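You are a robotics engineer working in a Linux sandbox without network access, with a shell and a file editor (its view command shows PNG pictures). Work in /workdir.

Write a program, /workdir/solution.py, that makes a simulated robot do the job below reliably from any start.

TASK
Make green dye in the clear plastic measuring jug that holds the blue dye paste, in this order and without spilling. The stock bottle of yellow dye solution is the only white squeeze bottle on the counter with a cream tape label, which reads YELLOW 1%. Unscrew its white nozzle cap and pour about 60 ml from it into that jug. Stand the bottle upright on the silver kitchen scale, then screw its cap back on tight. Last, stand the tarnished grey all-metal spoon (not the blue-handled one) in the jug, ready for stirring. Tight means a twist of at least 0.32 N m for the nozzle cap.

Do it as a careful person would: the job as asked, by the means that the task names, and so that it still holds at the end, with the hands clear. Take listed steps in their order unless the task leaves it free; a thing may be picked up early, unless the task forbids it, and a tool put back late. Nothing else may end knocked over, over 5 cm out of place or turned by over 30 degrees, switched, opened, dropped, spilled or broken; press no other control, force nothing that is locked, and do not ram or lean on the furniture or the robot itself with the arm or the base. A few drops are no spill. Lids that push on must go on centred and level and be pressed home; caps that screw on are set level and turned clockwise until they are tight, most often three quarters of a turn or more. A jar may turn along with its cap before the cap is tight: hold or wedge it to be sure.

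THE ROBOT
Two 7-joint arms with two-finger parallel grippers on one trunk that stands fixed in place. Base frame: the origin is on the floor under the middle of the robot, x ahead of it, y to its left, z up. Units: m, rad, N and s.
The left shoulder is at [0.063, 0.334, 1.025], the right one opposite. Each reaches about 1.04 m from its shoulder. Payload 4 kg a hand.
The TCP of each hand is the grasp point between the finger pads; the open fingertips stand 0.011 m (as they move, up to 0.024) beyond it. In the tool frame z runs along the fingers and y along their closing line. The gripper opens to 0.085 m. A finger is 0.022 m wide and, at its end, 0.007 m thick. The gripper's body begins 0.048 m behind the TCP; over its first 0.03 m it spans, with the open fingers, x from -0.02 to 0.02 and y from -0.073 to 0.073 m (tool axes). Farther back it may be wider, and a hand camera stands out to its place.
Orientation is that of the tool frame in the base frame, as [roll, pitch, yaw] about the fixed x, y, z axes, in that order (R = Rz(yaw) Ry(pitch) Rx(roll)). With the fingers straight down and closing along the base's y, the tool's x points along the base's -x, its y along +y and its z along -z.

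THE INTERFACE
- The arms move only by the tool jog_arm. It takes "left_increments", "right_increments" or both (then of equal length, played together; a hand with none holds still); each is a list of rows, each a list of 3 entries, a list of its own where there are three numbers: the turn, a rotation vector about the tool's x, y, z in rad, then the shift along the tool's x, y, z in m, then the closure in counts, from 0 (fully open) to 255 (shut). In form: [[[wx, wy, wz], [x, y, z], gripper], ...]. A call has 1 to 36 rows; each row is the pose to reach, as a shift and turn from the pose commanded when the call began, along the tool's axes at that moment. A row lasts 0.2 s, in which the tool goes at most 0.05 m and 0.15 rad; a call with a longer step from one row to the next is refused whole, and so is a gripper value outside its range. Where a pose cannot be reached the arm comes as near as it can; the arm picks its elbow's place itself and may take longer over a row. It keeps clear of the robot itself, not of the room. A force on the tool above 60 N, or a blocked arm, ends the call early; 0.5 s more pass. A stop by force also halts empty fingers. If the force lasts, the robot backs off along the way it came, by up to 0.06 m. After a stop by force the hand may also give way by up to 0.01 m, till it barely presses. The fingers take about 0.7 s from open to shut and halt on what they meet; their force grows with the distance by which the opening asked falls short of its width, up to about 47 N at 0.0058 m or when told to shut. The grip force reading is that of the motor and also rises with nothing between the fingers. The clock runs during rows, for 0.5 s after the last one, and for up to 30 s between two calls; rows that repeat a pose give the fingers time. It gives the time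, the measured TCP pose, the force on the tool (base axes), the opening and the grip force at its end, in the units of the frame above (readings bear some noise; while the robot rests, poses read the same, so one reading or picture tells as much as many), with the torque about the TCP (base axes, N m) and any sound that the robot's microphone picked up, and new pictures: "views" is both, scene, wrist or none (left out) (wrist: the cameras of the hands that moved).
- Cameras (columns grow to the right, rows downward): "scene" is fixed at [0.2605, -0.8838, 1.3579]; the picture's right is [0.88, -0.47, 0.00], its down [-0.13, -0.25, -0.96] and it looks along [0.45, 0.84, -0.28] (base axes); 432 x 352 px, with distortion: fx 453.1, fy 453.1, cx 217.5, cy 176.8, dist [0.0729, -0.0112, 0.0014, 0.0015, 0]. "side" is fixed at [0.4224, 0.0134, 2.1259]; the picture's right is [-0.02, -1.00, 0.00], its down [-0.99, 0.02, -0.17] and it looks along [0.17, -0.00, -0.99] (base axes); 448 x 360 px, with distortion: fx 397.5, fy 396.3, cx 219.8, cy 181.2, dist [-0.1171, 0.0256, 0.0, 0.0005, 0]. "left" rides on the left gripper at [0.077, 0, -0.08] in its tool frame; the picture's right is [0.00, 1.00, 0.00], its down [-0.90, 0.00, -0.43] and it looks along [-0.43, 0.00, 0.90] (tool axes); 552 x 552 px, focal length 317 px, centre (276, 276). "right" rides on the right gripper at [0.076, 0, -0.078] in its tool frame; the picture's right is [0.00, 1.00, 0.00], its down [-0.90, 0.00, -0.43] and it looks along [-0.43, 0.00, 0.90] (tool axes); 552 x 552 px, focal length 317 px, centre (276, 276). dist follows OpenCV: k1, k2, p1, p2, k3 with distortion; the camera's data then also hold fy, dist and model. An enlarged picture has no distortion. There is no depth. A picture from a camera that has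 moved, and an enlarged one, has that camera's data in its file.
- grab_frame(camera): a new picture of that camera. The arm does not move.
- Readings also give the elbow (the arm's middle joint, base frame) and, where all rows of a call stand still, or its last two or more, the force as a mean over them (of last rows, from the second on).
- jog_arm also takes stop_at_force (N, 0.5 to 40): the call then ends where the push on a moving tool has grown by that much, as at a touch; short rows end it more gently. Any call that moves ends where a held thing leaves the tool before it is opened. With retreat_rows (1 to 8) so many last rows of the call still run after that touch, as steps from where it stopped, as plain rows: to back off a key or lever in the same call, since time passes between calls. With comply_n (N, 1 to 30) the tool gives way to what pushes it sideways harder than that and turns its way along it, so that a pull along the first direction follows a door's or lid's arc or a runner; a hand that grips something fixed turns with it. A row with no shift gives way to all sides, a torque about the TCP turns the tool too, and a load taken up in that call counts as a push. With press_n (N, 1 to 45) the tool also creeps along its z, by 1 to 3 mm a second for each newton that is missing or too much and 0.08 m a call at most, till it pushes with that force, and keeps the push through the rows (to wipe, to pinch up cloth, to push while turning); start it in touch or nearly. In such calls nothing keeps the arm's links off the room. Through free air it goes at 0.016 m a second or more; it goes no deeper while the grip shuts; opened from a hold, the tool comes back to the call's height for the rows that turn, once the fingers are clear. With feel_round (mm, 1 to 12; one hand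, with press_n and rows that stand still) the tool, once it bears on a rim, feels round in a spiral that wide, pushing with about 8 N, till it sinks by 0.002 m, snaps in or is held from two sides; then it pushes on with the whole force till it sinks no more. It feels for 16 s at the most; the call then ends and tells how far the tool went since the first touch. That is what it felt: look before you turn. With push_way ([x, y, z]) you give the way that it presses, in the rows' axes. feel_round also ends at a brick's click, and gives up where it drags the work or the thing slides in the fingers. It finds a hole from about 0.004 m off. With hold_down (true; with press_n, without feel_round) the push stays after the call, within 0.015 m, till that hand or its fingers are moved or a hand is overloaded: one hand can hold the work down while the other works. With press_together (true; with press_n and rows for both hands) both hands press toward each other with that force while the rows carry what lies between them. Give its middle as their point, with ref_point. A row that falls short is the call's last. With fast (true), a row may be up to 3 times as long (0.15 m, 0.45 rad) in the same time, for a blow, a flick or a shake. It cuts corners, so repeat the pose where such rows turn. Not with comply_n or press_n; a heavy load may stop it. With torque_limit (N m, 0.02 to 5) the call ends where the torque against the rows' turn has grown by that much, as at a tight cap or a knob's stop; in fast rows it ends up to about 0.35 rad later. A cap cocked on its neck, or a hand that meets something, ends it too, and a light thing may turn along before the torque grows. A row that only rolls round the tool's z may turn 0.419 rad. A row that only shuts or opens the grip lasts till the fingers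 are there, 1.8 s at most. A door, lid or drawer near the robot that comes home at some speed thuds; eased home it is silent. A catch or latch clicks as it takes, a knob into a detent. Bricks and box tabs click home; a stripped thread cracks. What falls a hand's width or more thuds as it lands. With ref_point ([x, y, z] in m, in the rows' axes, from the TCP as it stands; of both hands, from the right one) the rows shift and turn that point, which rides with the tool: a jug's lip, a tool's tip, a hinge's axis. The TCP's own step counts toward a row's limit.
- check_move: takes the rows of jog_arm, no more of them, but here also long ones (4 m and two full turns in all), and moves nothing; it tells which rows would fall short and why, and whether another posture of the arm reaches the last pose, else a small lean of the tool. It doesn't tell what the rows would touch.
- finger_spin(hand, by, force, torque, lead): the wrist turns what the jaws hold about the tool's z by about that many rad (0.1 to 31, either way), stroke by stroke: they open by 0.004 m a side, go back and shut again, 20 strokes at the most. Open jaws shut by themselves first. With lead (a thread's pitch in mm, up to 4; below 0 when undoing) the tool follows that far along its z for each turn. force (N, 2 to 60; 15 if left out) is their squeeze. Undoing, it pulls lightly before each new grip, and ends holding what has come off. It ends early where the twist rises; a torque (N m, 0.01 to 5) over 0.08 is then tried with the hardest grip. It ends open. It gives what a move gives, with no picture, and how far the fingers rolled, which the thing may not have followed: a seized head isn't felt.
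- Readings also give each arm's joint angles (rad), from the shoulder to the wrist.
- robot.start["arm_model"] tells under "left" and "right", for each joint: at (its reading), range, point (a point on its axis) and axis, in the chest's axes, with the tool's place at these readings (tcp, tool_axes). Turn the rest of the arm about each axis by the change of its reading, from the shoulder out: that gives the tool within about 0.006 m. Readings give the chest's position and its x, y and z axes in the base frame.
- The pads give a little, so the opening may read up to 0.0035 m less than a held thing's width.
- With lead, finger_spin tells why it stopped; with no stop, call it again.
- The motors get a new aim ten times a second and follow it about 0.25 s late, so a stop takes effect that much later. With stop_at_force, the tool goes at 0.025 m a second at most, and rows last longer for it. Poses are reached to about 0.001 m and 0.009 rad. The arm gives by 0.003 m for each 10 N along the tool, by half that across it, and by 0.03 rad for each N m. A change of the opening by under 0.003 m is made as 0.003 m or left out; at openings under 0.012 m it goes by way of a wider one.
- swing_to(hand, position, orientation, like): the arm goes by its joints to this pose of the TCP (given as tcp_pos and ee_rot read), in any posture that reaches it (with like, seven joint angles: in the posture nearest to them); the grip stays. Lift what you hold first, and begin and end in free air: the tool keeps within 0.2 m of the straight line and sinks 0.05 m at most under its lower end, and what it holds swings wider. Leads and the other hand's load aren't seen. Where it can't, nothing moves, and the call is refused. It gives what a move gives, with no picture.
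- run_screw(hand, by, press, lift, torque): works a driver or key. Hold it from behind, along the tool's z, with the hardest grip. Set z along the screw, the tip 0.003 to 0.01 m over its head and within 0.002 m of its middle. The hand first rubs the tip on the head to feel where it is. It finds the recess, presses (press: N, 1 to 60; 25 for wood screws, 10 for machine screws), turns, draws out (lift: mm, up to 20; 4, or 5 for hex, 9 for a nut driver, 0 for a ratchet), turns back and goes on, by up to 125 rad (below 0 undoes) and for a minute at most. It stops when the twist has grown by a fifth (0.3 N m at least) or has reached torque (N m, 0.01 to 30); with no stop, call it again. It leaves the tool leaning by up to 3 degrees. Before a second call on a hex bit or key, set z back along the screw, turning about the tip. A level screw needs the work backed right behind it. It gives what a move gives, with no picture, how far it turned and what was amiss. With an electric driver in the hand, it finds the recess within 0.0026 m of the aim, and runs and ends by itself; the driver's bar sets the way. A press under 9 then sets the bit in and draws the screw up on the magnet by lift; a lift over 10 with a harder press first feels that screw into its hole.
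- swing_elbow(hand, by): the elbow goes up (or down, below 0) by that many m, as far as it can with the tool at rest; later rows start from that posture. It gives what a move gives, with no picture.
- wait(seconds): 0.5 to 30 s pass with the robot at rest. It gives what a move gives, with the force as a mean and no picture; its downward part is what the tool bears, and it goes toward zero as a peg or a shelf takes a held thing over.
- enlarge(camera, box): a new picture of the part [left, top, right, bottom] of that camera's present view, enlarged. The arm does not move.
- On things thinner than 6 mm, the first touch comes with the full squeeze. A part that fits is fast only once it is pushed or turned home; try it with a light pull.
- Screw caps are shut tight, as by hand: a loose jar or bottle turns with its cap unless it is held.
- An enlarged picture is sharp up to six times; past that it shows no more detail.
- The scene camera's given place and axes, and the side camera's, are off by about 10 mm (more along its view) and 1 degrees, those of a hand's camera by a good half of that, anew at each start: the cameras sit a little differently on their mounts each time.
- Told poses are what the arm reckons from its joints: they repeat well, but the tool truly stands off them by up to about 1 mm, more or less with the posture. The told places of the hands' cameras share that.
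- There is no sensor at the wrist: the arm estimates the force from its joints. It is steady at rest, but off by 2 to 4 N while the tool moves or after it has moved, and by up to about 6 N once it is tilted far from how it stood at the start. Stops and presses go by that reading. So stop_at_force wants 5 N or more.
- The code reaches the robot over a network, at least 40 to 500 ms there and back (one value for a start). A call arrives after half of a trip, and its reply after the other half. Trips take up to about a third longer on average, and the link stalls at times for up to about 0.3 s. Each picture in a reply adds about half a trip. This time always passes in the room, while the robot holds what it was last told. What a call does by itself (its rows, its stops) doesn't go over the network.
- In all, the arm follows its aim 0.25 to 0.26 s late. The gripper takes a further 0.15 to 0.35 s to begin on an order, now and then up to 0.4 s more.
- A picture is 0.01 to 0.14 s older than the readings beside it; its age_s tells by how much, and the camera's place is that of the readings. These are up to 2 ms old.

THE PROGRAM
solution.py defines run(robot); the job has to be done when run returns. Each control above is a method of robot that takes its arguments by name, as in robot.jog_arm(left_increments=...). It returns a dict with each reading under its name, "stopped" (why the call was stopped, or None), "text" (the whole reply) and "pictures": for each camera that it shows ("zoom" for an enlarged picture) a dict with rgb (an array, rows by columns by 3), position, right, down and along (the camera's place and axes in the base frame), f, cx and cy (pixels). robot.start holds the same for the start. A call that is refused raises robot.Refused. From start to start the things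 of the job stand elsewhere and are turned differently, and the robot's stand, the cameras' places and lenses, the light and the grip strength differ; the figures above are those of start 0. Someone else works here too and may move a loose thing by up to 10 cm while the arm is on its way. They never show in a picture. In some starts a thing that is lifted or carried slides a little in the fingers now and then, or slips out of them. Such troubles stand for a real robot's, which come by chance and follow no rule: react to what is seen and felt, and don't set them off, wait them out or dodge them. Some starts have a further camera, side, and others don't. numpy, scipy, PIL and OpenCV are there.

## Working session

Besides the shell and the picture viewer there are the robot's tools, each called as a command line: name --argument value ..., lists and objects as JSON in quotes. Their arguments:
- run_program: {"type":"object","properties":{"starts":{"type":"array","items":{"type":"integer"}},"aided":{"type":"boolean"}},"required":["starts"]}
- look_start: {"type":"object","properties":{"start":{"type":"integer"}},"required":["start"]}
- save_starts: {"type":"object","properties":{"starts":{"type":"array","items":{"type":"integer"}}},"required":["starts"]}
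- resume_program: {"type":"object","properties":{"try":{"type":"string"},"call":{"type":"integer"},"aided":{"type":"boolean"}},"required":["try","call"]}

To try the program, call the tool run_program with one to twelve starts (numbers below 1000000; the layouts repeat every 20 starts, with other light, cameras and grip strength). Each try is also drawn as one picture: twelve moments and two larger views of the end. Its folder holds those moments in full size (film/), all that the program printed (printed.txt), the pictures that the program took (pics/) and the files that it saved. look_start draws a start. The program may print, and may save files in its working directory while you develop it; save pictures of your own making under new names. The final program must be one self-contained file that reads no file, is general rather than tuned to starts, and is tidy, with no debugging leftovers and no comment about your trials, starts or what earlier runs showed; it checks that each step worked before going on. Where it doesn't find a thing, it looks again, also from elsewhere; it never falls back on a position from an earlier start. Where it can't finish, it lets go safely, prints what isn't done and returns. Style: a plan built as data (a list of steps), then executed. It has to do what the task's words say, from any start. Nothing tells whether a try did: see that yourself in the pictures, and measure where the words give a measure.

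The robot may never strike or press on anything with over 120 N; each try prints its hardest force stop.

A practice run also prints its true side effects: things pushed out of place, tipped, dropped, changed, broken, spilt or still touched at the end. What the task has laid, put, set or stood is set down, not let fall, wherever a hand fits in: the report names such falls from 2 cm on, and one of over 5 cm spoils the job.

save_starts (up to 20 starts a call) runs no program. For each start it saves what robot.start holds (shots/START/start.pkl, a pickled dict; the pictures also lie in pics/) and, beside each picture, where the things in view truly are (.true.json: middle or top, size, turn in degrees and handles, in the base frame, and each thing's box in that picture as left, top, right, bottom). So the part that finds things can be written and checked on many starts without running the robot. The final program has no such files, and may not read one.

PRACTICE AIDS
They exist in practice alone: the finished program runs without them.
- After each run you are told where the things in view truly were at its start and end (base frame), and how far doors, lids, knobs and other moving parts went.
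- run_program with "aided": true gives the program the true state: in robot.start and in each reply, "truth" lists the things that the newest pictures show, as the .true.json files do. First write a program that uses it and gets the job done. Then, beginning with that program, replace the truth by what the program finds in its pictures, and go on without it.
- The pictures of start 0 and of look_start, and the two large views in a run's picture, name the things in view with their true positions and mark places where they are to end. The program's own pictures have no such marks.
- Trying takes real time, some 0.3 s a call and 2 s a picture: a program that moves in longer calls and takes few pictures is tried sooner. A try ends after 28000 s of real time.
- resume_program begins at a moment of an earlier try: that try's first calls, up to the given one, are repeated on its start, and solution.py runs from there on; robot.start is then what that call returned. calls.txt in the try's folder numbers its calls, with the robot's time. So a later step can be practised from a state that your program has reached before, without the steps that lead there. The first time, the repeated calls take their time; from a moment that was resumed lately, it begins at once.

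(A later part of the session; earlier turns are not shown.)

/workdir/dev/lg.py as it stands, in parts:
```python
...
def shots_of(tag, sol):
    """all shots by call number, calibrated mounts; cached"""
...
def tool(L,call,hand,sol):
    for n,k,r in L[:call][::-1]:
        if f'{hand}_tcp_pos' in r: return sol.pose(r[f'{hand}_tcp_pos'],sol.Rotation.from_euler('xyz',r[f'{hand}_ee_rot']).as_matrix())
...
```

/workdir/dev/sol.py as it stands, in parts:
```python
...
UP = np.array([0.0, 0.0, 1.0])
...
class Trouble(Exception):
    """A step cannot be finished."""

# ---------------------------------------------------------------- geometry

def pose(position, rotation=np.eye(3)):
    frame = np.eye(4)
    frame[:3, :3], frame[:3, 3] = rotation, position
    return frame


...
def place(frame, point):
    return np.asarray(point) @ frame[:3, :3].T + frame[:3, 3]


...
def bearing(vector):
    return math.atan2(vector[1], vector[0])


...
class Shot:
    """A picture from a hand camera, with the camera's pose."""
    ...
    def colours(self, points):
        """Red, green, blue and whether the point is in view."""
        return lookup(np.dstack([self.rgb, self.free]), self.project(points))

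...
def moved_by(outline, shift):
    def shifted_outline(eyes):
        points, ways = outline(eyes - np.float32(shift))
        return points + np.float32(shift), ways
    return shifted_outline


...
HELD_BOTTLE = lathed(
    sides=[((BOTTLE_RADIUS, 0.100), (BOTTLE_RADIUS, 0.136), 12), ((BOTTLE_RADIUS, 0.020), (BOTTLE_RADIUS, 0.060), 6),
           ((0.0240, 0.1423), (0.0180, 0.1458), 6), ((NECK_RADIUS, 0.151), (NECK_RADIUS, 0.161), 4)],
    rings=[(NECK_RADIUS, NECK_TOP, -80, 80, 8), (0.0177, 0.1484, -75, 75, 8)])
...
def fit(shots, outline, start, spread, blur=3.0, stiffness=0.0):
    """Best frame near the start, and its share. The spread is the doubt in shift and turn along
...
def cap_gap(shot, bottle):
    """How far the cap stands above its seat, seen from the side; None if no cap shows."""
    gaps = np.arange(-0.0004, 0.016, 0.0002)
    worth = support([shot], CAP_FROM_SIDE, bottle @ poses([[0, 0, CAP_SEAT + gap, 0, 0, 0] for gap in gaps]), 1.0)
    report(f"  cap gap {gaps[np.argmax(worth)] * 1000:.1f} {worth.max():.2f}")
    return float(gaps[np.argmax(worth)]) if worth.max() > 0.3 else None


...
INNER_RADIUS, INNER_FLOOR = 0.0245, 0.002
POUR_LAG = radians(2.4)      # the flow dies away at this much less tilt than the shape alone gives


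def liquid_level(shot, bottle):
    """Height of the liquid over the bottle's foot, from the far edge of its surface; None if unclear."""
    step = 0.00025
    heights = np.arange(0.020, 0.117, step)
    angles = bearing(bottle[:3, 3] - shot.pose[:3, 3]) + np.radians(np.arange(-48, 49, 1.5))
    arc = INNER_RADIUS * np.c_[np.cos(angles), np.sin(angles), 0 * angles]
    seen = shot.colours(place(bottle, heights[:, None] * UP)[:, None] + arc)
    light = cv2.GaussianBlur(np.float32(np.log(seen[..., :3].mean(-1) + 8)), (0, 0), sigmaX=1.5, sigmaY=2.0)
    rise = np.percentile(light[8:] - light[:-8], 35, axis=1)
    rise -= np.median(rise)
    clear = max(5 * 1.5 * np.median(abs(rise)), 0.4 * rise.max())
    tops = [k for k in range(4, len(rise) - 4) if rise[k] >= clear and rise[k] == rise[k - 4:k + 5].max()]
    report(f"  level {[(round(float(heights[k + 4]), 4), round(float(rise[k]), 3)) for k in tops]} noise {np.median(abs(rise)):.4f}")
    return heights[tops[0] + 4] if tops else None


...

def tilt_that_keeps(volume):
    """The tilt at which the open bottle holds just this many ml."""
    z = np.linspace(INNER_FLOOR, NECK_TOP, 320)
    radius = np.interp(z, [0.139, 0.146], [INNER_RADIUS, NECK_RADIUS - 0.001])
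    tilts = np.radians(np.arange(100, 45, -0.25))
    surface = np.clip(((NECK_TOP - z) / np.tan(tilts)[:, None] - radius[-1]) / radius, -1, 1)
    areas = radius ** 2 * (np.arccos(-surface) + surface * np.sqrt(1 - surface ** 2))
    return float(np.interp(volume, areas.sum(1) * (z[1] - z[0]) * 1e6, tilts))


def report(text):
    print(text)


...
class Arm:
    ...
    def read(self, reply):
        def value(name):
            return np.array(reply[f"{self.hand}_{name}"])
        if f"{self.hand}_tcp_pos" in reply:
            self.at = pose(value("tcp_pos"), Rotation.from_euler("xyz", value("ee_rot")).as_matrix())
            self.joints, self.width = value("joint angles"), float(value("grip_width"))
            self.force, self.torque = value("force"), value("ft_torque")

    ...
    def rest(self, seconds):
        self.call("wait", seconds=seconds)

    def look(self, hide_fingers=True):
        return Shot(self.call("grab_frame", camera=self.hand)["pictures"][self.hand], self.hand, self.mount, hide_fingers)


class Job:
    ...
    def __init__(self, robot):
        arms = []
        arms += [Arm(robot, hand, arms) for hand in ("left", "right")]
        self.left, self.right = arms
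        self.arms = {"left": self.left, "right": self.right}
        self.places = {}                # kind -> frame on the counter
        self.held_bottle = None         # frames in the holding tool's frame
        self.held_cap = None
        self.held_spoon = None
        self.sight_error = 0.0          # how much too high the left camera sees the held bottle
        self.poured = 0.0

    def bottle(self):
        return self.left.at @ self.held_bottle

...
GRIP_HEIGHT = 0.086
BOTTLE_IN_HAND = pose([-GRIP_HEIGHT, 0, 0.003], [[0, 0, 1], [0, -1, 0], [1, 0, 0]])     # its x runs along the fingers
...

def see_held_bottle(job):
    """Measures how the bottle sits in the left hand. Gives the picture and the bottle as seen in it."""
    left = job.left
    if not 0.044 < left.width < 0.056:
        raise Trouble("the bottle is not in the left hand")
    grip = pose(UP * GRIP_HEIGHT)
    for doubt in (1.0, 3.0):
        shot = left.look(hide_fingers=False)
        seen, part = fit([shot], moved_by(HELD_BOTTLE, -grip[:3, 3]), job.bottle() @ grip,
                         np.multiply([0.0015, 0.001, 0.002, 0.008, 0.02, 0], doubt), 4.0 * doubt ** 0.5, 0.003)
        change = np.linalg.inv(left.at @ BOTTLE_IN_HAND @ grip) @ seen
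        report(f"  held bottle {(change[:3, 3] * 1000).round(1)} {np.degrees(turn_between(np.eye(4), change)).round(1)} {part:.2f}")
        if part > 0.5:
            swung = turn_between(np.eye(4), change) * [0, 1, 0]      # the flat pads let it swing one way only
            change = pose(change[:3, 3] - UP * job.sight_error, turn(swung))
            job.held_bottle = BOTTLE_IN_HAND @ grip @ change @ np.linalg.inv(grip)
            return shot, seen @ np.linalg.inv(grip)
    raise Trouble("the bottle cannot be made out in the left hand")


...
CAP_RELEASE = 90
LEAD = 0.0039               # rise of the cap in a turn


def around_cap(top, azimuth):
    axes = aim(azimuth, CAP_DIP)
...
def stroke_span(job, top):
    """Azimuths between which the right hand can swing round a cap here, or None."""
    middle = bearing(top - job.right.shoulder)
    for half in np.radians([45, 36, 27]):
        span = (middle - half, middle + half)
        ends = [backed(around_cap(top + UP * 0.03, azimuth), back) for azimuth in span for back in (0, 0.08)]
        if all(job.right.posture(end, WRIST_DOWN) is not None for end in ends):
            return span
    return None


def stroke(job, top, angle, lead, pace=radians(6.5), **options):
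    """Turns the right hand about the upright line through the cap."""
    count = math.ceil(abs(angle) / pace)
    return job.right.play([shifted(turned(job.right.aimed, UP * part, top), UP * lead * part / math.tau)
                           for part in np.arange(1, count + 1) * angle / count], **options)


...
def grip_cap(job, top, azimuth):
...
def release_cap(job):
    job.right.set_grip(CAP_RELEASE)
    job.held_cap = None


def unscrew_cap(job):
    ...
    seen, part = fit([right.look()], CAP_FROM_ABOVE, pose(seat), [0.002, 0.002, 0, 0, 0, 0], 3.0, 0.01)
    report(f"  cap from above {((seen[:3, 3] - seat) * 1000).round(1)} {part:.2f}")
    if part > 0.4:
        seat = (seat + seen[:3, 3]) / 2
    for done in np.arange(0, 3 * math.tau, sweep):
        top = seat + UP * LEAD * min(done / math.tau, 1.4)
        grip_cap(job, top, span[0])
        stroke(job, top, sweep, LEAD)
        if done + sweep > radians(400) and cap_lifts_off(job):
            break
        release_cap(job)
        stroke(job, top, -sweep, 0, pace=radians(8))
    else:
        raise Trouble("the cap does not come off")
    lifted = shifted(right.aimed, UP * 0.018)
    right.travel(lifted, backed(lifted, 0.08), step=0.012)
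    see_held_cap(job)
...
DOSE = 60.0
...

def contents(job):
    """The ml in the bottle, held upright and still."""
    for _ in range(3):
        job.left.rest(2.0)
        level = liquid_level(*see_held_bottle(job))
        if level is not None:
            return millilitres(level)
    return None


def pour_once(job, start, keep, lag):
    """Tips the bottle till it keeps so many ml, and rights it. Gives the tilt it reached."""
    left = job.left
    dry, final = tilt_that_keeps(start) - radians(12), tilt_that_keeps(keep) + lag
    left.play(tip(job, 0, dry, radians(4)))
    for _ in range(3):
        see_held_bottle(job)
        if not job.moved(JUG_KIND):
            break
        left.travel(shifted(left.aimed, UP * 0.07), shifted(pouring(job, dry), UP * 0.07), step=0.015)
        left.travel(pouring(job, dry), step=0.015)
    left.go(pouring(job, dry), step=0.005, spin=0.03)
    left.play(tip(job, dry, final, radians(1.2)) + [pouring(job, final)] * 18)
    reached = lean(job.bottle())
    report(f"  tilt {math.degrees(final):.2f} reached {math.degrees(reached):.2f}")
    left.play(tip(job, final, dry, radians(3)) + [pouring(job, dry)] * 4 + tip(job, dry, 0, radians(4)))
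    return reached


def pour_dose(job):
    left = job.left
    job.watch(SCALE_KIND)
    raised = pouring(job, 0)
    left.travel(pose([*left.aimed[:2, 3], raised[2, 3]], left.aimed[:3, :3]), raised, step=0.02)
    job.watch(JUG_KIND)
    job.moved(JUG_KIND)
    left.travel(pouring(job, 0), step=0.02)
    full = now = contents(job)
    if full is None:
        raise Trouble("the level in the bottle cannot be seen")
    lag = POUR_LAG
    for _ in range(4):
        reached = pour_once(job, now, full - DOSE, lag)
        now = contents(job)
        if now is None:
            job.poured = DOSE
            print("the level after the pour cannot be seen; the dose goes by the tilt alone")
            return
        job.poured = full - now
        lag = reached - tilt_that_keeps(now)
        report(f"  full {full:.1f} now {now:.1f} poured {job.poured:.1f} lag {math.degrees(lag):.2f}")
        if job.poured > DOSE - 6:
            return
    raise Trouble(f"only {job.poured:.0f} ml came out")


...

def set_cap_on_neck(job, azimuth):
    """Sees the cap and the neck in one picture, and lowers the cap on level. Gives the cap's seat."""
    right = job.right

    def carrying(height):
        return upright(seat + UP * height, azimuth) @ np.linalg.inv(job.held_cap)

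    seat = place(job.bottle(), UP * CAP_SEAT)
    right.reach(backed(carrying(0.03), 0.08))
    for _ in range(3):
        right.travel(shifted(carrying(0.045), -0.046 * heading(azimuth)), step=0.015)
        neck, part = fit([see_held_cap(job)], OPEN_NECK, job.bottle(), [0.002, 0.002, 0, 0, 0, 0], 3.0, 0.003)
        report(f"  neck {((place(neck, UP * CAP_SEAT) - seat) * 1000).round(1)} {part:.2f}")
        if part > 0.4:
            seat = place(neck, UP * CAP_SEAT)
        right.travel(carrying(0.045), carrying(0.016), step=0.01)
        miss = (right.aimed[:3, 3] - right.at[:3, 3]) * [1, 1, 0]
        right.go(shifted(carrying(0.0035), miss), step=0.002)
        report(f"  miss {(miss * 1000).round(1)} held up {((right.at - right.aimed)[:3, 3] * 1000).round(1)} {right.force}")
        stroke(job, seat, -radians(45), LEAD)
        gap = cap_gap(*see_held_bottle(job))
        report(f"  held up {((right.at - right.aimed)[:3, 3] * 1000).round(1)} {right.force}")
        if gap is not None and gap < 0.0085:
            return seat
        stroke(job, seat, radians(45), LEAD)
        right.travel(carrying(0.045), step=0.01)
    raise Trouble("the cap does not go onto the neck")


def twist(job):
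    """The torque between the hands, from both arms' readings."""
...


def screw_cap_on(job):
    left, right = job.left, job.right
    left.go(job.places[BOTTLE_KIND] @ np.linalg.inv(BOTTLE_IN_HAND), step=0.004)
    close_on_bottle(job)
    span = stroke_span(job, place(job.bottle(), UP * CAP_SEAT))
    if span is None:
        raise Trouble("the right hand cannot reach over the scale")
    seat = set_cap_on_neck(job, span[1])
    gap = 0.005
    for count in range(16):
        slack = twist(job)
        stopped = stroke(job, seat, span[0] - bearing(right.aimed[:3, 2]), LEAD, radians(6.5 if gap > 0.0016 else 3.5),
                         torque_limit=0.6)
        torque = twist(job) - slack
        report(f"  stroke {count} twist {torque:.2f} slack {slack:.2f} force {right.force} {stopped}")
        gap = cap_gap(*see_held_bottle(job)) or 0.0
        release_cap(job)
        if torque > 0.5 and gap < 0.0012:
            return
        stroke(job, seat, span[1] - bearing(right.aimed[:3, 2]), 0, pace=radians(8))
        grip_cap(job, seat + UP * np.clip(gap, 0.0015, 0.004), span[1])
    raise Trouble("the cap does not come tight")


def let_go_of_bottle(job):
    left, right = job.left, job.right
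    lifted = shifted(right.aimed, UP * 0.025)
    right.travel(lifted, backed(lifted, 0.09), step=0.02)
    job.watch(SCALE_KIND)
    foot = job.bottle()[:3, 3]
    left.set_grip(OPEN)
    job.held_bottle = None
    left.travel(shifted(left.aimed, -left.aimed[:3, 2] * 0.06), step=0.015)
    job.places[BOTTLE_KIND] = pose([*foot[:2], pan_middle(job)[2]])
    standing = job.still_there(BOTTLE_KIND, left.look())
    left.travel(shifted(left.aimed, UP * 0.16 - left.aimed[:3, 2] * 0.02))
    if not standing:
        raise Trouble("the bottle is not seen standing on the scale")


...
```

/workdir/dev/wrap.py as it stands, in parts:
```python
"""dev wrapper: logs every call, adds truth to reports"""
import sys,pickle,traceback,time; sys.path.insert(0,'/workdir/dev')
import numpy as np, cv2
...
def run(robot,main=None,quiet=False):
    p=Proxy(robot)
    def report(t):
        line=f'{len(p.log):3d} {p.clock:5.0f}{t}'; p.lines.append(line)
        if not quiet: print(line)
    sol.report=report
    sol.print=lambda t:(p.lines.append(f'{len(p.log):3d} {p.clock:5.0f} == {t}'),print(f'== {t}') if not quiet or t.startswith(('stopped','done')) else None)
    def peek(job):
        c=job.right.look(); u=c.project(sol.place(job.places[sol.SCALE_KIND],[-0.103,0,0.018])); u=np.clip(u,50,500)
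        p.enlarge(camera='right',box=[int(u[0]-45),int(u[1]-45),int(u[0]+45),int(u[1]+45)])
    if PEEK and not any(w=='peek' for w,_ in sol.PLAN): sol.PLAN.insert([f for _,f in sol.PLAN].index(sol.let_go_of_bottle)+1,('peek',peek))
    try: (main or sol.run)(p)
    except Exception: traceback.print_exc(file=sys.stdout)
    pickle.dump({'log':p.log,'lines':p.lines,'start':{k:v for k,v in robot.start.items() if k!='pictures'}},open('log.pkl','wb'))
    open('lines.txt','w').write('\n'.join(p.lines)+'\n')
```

View /tmp/a.png

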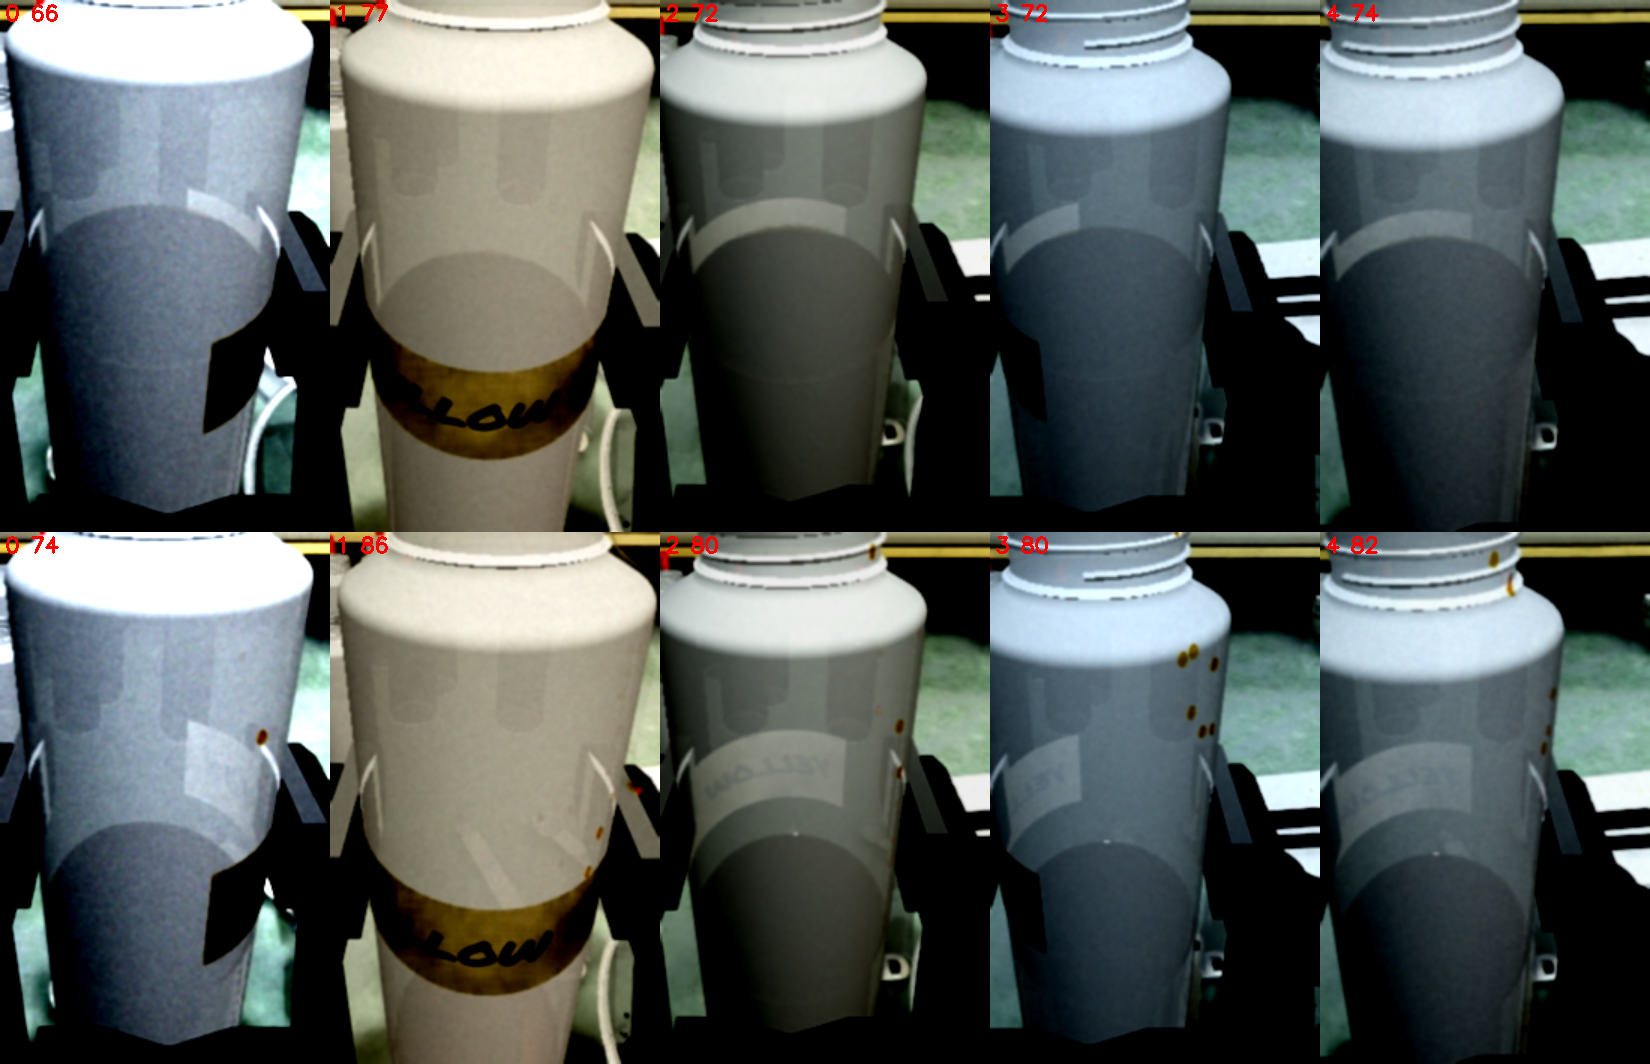

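View /tmp/d.png

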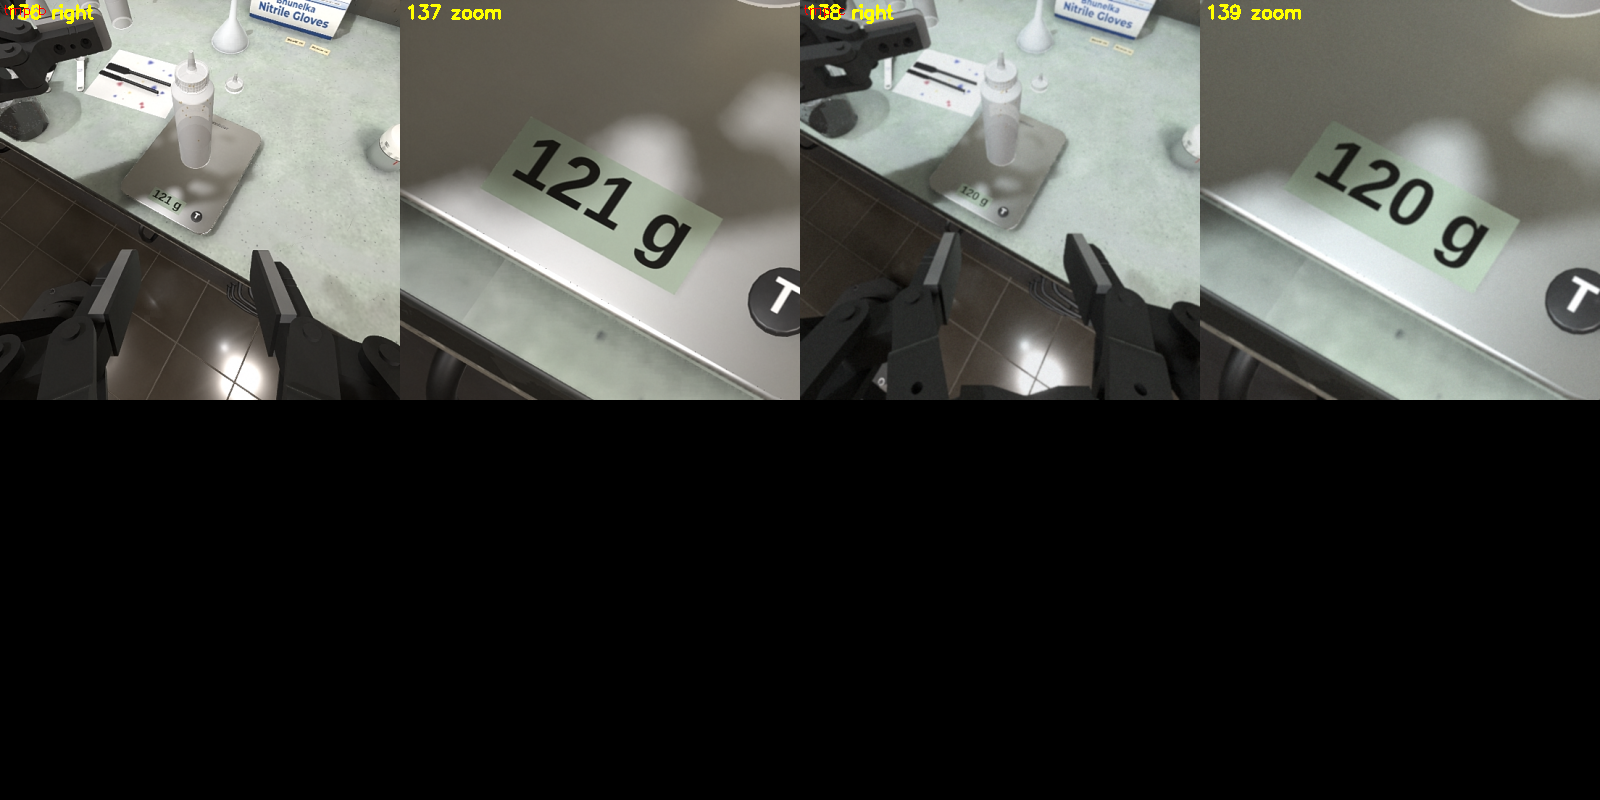

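```bash
cd /workdir
cat > dev/ed.py <<'E'
def sub(s,a,b,new):
    i=s.index(a); j=s.index(b,i); return s[:i]+new+s[j:]
def rep(s,a,b):
    assert s.count(a)==1,(a,s.count(a)); return s.replace(a,b)
def rd(n): return open(f'/workdir/dev/{n}.py').read()
def wr(n,s):
    open(f'/workdir/dev/{n}.py','w').write(s)
    open('/workdir/dev/sol.py','w').write(rd('part1')+rd('part2'))
E
python3 - <<'E'
import sys; sys.path.insert(0,'/workdir/dev')
from ed import *
s=rd('part1')
s=sub(s,'def liquid_level','def tilt_that_keeps','''ML_PER_METRE = math.pi * INNER_RADIUS ** 2 * 1e6


def seen_volume(shot, bottle, least, most):
    """The ml in the upright bottle, from the far edge of the liquid's surface; None if unclear.
    The liquid is opaque, so its edge is the lowest one that is lighter above than below."""
    volumes = np.arange(least - 4, most + 4, 0.5)
    angles = bearing(bottle[:3, 3] - shot.pose[:3, 3]) + np.radians(np.arange(-48, 49, 1.5))
    arc = INNER_RADIUS * np.c_[np.cos(angles), np.sin(angles), 0 * angles]
    seen = shot.colours(place(bottle, (INNER_FLOOR + volumes[:, None] / ML_PER_METRE) * UP)[:, None] + arc)
    light = cv2.GaussianBlur(np.float32(np.log(seen[..., :3].mean(-1) + 8)), (0, 0), sigmaX=1.5, sigmaY=2.0)
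    rise = light[8:] - light[:-8]
    rise = np.percentile(np.where(abs(rise) < 0.16, rise, 0), 35, axis=1)       # the label's edges are far harder
    rise -= np.median(rise)
    clear = max(0.015, 0.4 * rise.max())
    tops = [k for k in range(4, len(rise) - 4) if rise[k] >= clear and rise[k] == rise[k - 4:k + 5].max()]
    report(f"  level {[(float(volumes[k + 4].round(1)), round(float(rise[k]), 3)) for k in tops]} noise {np.median(abs(rise)):.4f}")
    return float(volumes[tops[0] + 4]) if tops else None


''')
s=s.replace('shape alone gives\n\n\nML_PER','shape alone gives\nML_PER')
wr('part1',s)
s=rd('part2')
s=sub(s,'def contents(job)','def pour_once','''def contents(job, least, most):
    """The ml in the bottle, held upright and still; None if the level does not show."""
    for _ in range(2):
        job.left.rest(2.0)
        volume = seen_volume(*see_held_bottle(job), least, most)
        if volume is not None:
            return volume
    return None


''')
s=sub(s,'    full = now = contents(job)','# ------','''    full = now = contents(job, 100, 210)
    if full is None:
        raise Trouble("the level in the bottle cannot be seen")
    lag = POUR_LAG
    for _ in range(3):
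        reached = pour_once(job, now, full - DOSE, lag)
        now = contents(job, full - DOSE - 20, now + 4)
        if now is None:
            print("the label hides the new level, so the dose goes by the tilt")
            job.poured = DOSE
            return
        job.poured = full - now
        lag = min(reached - tilt_that_keeps(now), lag + radians(2))
        report(f"  full {full:.1f} now {now:.1f} poured {job.poured:.1f} lag {math.degrees(lag):.2f}")
        if job.poured > DOSE - 7:
            return
    raise Trouble(f"only {job.poured:.0f} ml came out")


''')
s=rep(s,'np.radians([45, 36, 27])','np.radians([48, 40, 30])')
s=rep(s,"done + sweep > radians(400)","done + sweep > THREAD")
s=rep(s,"LEAD = 0.0039               # rise of the cap in a turn\n","LEAD = 0.0039               # rise of the cap in a turn\nTHREAD = radians(450)       # its turn from loose to tight\nTIGHT = 0.6                 # N m, well over the 0.32 asked, as the arm only estimates it\n")
s=rep(s,"    see_held_bottle(job)\n    job.sight_error = job.bottle()","    shot, seen = see_held_bottle(job)\n    job.bottle_in_view = np.linalg.inv(shot.pose) @ seen\n    job.sight_error = job.bottle()")
s=rep(s,"        self.poured = 0.0\n","        self.bottle_in_view = None      # the gripped, standing bottle in the left camera's frame\n        self.poured = 0.0\n")
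s=rep(s,"def set_cap_on_neck","""def see_cap_gap(job):
    shot = job.left.look(hide_fingers=False)
    return cap_gap(shot, shot.pose @ job.bottle_in_view)


def set_cap_on_neck""")
s=rep(s,"        gap = cap_gap(*see_held_bottle(job))\n","        gap = see_cap_gap(job)\n")
s=sub(s,"    gap = 0.005\n    for count","def let_go_of_bottle",'''    done = radians(45)
    while done < THREAD + math.tau:
        start, slack = bearing(right.aimed[:3, 2]), twist(job)
        pace = radians(6.5 if done + start - span[0] < THREAD - radians(40) else 3)
        stopped = stroke(job, seat, span[0] - start, LEAD, pace, torque_limit=TIGHT)
        done += start - bearing(right.at[:3, 2])
        report(f"  turned {math.degrees(done):.0f} twist {twist(job) - slack:.2f} slack {slack:.2f} force {right.force}")
        if stopped:
            firm = stroke(job, seat, -radians(12), 0, radians(1.5), torque_limit=TIGHT)
        else:
            firm = done > THREAD + radians(45) and twist(job) - slack > 0.45
        gap = see_cap_gap(job)
        release_cap(job)
        if firm and done > THREAD / 2 and gap is not None and gap < 0.0015:
            return
        stroke(job, seat, span[1] - bearing(right.aimed[:3, 2]), 0, pace=radians(8))
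        grip_cap(job, seat + UP * max(0.0015, LEAD * (THREAD - done) / math.tau), span[1])
        done += radians(20)     * bool(stopped)
    raise Trouble("the cap does not come tight")


''')
wr('part2',s)
s=rd('wrap')
s=s.replace("    pickle.dump(","    import resource; u=resource.getrusage(resource.RUSAGE_SELF); p.lines.append(f'rss {u.ru_maxrss//1024} MB cpu {u.ru_utime:.0f}')\n    pickle.dump(")
open('/workdir/dev/wrap.py','w').write(s)
E
cat > /tmp/o.py <<'E'
import sys; sys.path.insert(0,'/workdir/dev')
from lg import *
import sol
from sol import *
for tag,cs in (('014_start0',(66,74)),('015_start1',(77,86)),('015_start2',(72,80)),('015_start3',(72,80)),('015_start4',(74,82))):
  L,M,G=shots_of(tag,sol)
  rng=(100,210)
  for c in cs:
    h,p=G[c]; s=Shot(p,h,M[h],False);T=tool(L,c,'left',sol)
    grip=pose(UP*GRIP_HEIGHT)
    f,part=fit([s],moved_by(HELD_BOTTLE,-GRIP_HEIGHT*UP),T@BOTTLE_IN_HAND@grip,[0.0015,0.001,0.002,0.008,0.02,0],4.0,0.003)
    v=seen_volume(s,f@np.linalg.inv(grip),*rng); 
    if v: rng=(v-80,v+4)
import resource; print(resource.getrusage(0).ru_maxrss//1024)
E
python3 /tmp/o.py; python3 dev/t3.py 2>&1 | tail -22 | cut -c1-200; free -m
```

```text
  level [(163.5, 0.053)] noise 0.0014
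  level [(108.5, 0.054)] noise 0.0018
  level [(140.5, 0.052)] noise 0.0011
  level [] noise 0.0009
  level [(157.0, 0.082)] noise 0.0010
  level [(102.5, 0.047), (131.0, 0.052)] noise 0.0007
  level [(158.0, 0.05)] noise 0.0015
  level [(96.0, 0.053)] noise 0.0010
  level [(158.0, 0.082)] noise 0.0013
  level [(95.5, 0.052), (131.5, 0.039)] noise 0.0015
251
    spj [ 0.47  0.26 -0.26  1.51  0.41  0.51 -0.43]
4 ['20.0 merit 0.019', '-40.0 merit 0.030'] [[-29.0, 67.0], [-50.0, 46.0]] fail [] 0.1
5 ['-10.0 merit 0.030', '-40.0 merit 0.030'] [[-37.0, 59.0], [-50.0, 46.0]] fail [] 0.1
6 ['-10.0 merit 0.030', '-40.0 merit 0.030'] [[-32.0, 64.0], [-45.0, 51.0]] fail [] 0.1
7 ['-2.5 merit 0.022', '-40.0 merit 0.030'] [[-30.0, 66.0], [-50.0, 46.0]] fail [] 0.1
8 ['-10.0 merit 0.030', '-40.0 merit 0.030'] [[-37.0, 59.0], [-49.0, 47.0]] fail [] 0.1
9 ['-10.0 merit 0.030', '-40.0 merit 0.030'] [[-34.0, 62.0], [-49.0, 47.0]] fail [] 0.1
10 ['7.5 merit 0.018', '-40.0 merit 0.030'] [[-27.0, 69.0], [-45.0, 51.0]] fail [] 0.1
11 ['27.5 merit 0.020', '-40.0 merit 0.030'] [[-29.0, 67.0], [-49.0, 47.0]] fail [] 0.1
12 ['-7.5 merit 0.029', '-40.0 merit 0.030'] [[-35.0, 61.0], [-49.0, 47.0]] fail [] 0.1
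13 ['12.5 merit 0.024', '-40.0 merit 0.030'] [[-33.0, 63.0], [-49.0, 47.0]] fail [] 0.1
14 ['-10.0 merit 0.030', '-40.0 merit 0.030'] [[-35.0, 61.0], [-49.0, 47.0]] fail [] 0.1
15 ['-5.0 merit 0.029', '-40.0 merit 0.030'] [[-34.0, 62.0], [-49.0, 47.0]] fail [] 0.1
16 ['7.5 merit 0.025', '-40.0 merit 0.030'] [[-32.0, 64.0], [-49.0, 47.0]] fail [] 0.1
17 ['0.0 merit 0.027', '-40.0 merit 0.030'] [[-35.0, 61.0], [-49.0, 47.0]] fail [] 0.1
18 ['7.5 merit 0.025', '-40.0 merit 0.030'] [[-33.0, 63.0], [-49.0, 47.0]] fail [] 0.1
19 ['15.0 merit 0.014', '-40.0 merit 0.030'] [[-37.0, 59.0], [-54.0, 42.0]] fail [] 0.2
[True, True, True, True, True, True, True, True, True, True]
stock bottle [array([ 0.51, -0.07,  1.15]), array([0.72, 0.06, 1.16]), array([ 0.66, -0.45,  1.16]), array([ 0.48, -0.25,  1.15])]
jug [array([ 0.5 , -0.29,  1.14]), array([ 0.45, -0.19,  1.18]), array([ 0.55, -0.33,  1.19])]
scale [array([ 0.55, -0.52,  1.15]), array([ 0.55, -0.42,  1.16]), array([ 0.59, -0.59,  1.17])]
grey spoon [array([0.5 , 0.33, 1.17]), array([0.52, 0.42, 1.16]), array([0.52, 0.23, 1.16])]
               total        used        free      shared  buff/cache   available
Mem:            3984         375        3386          13         442        3608
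Swap:              0           0           0
```

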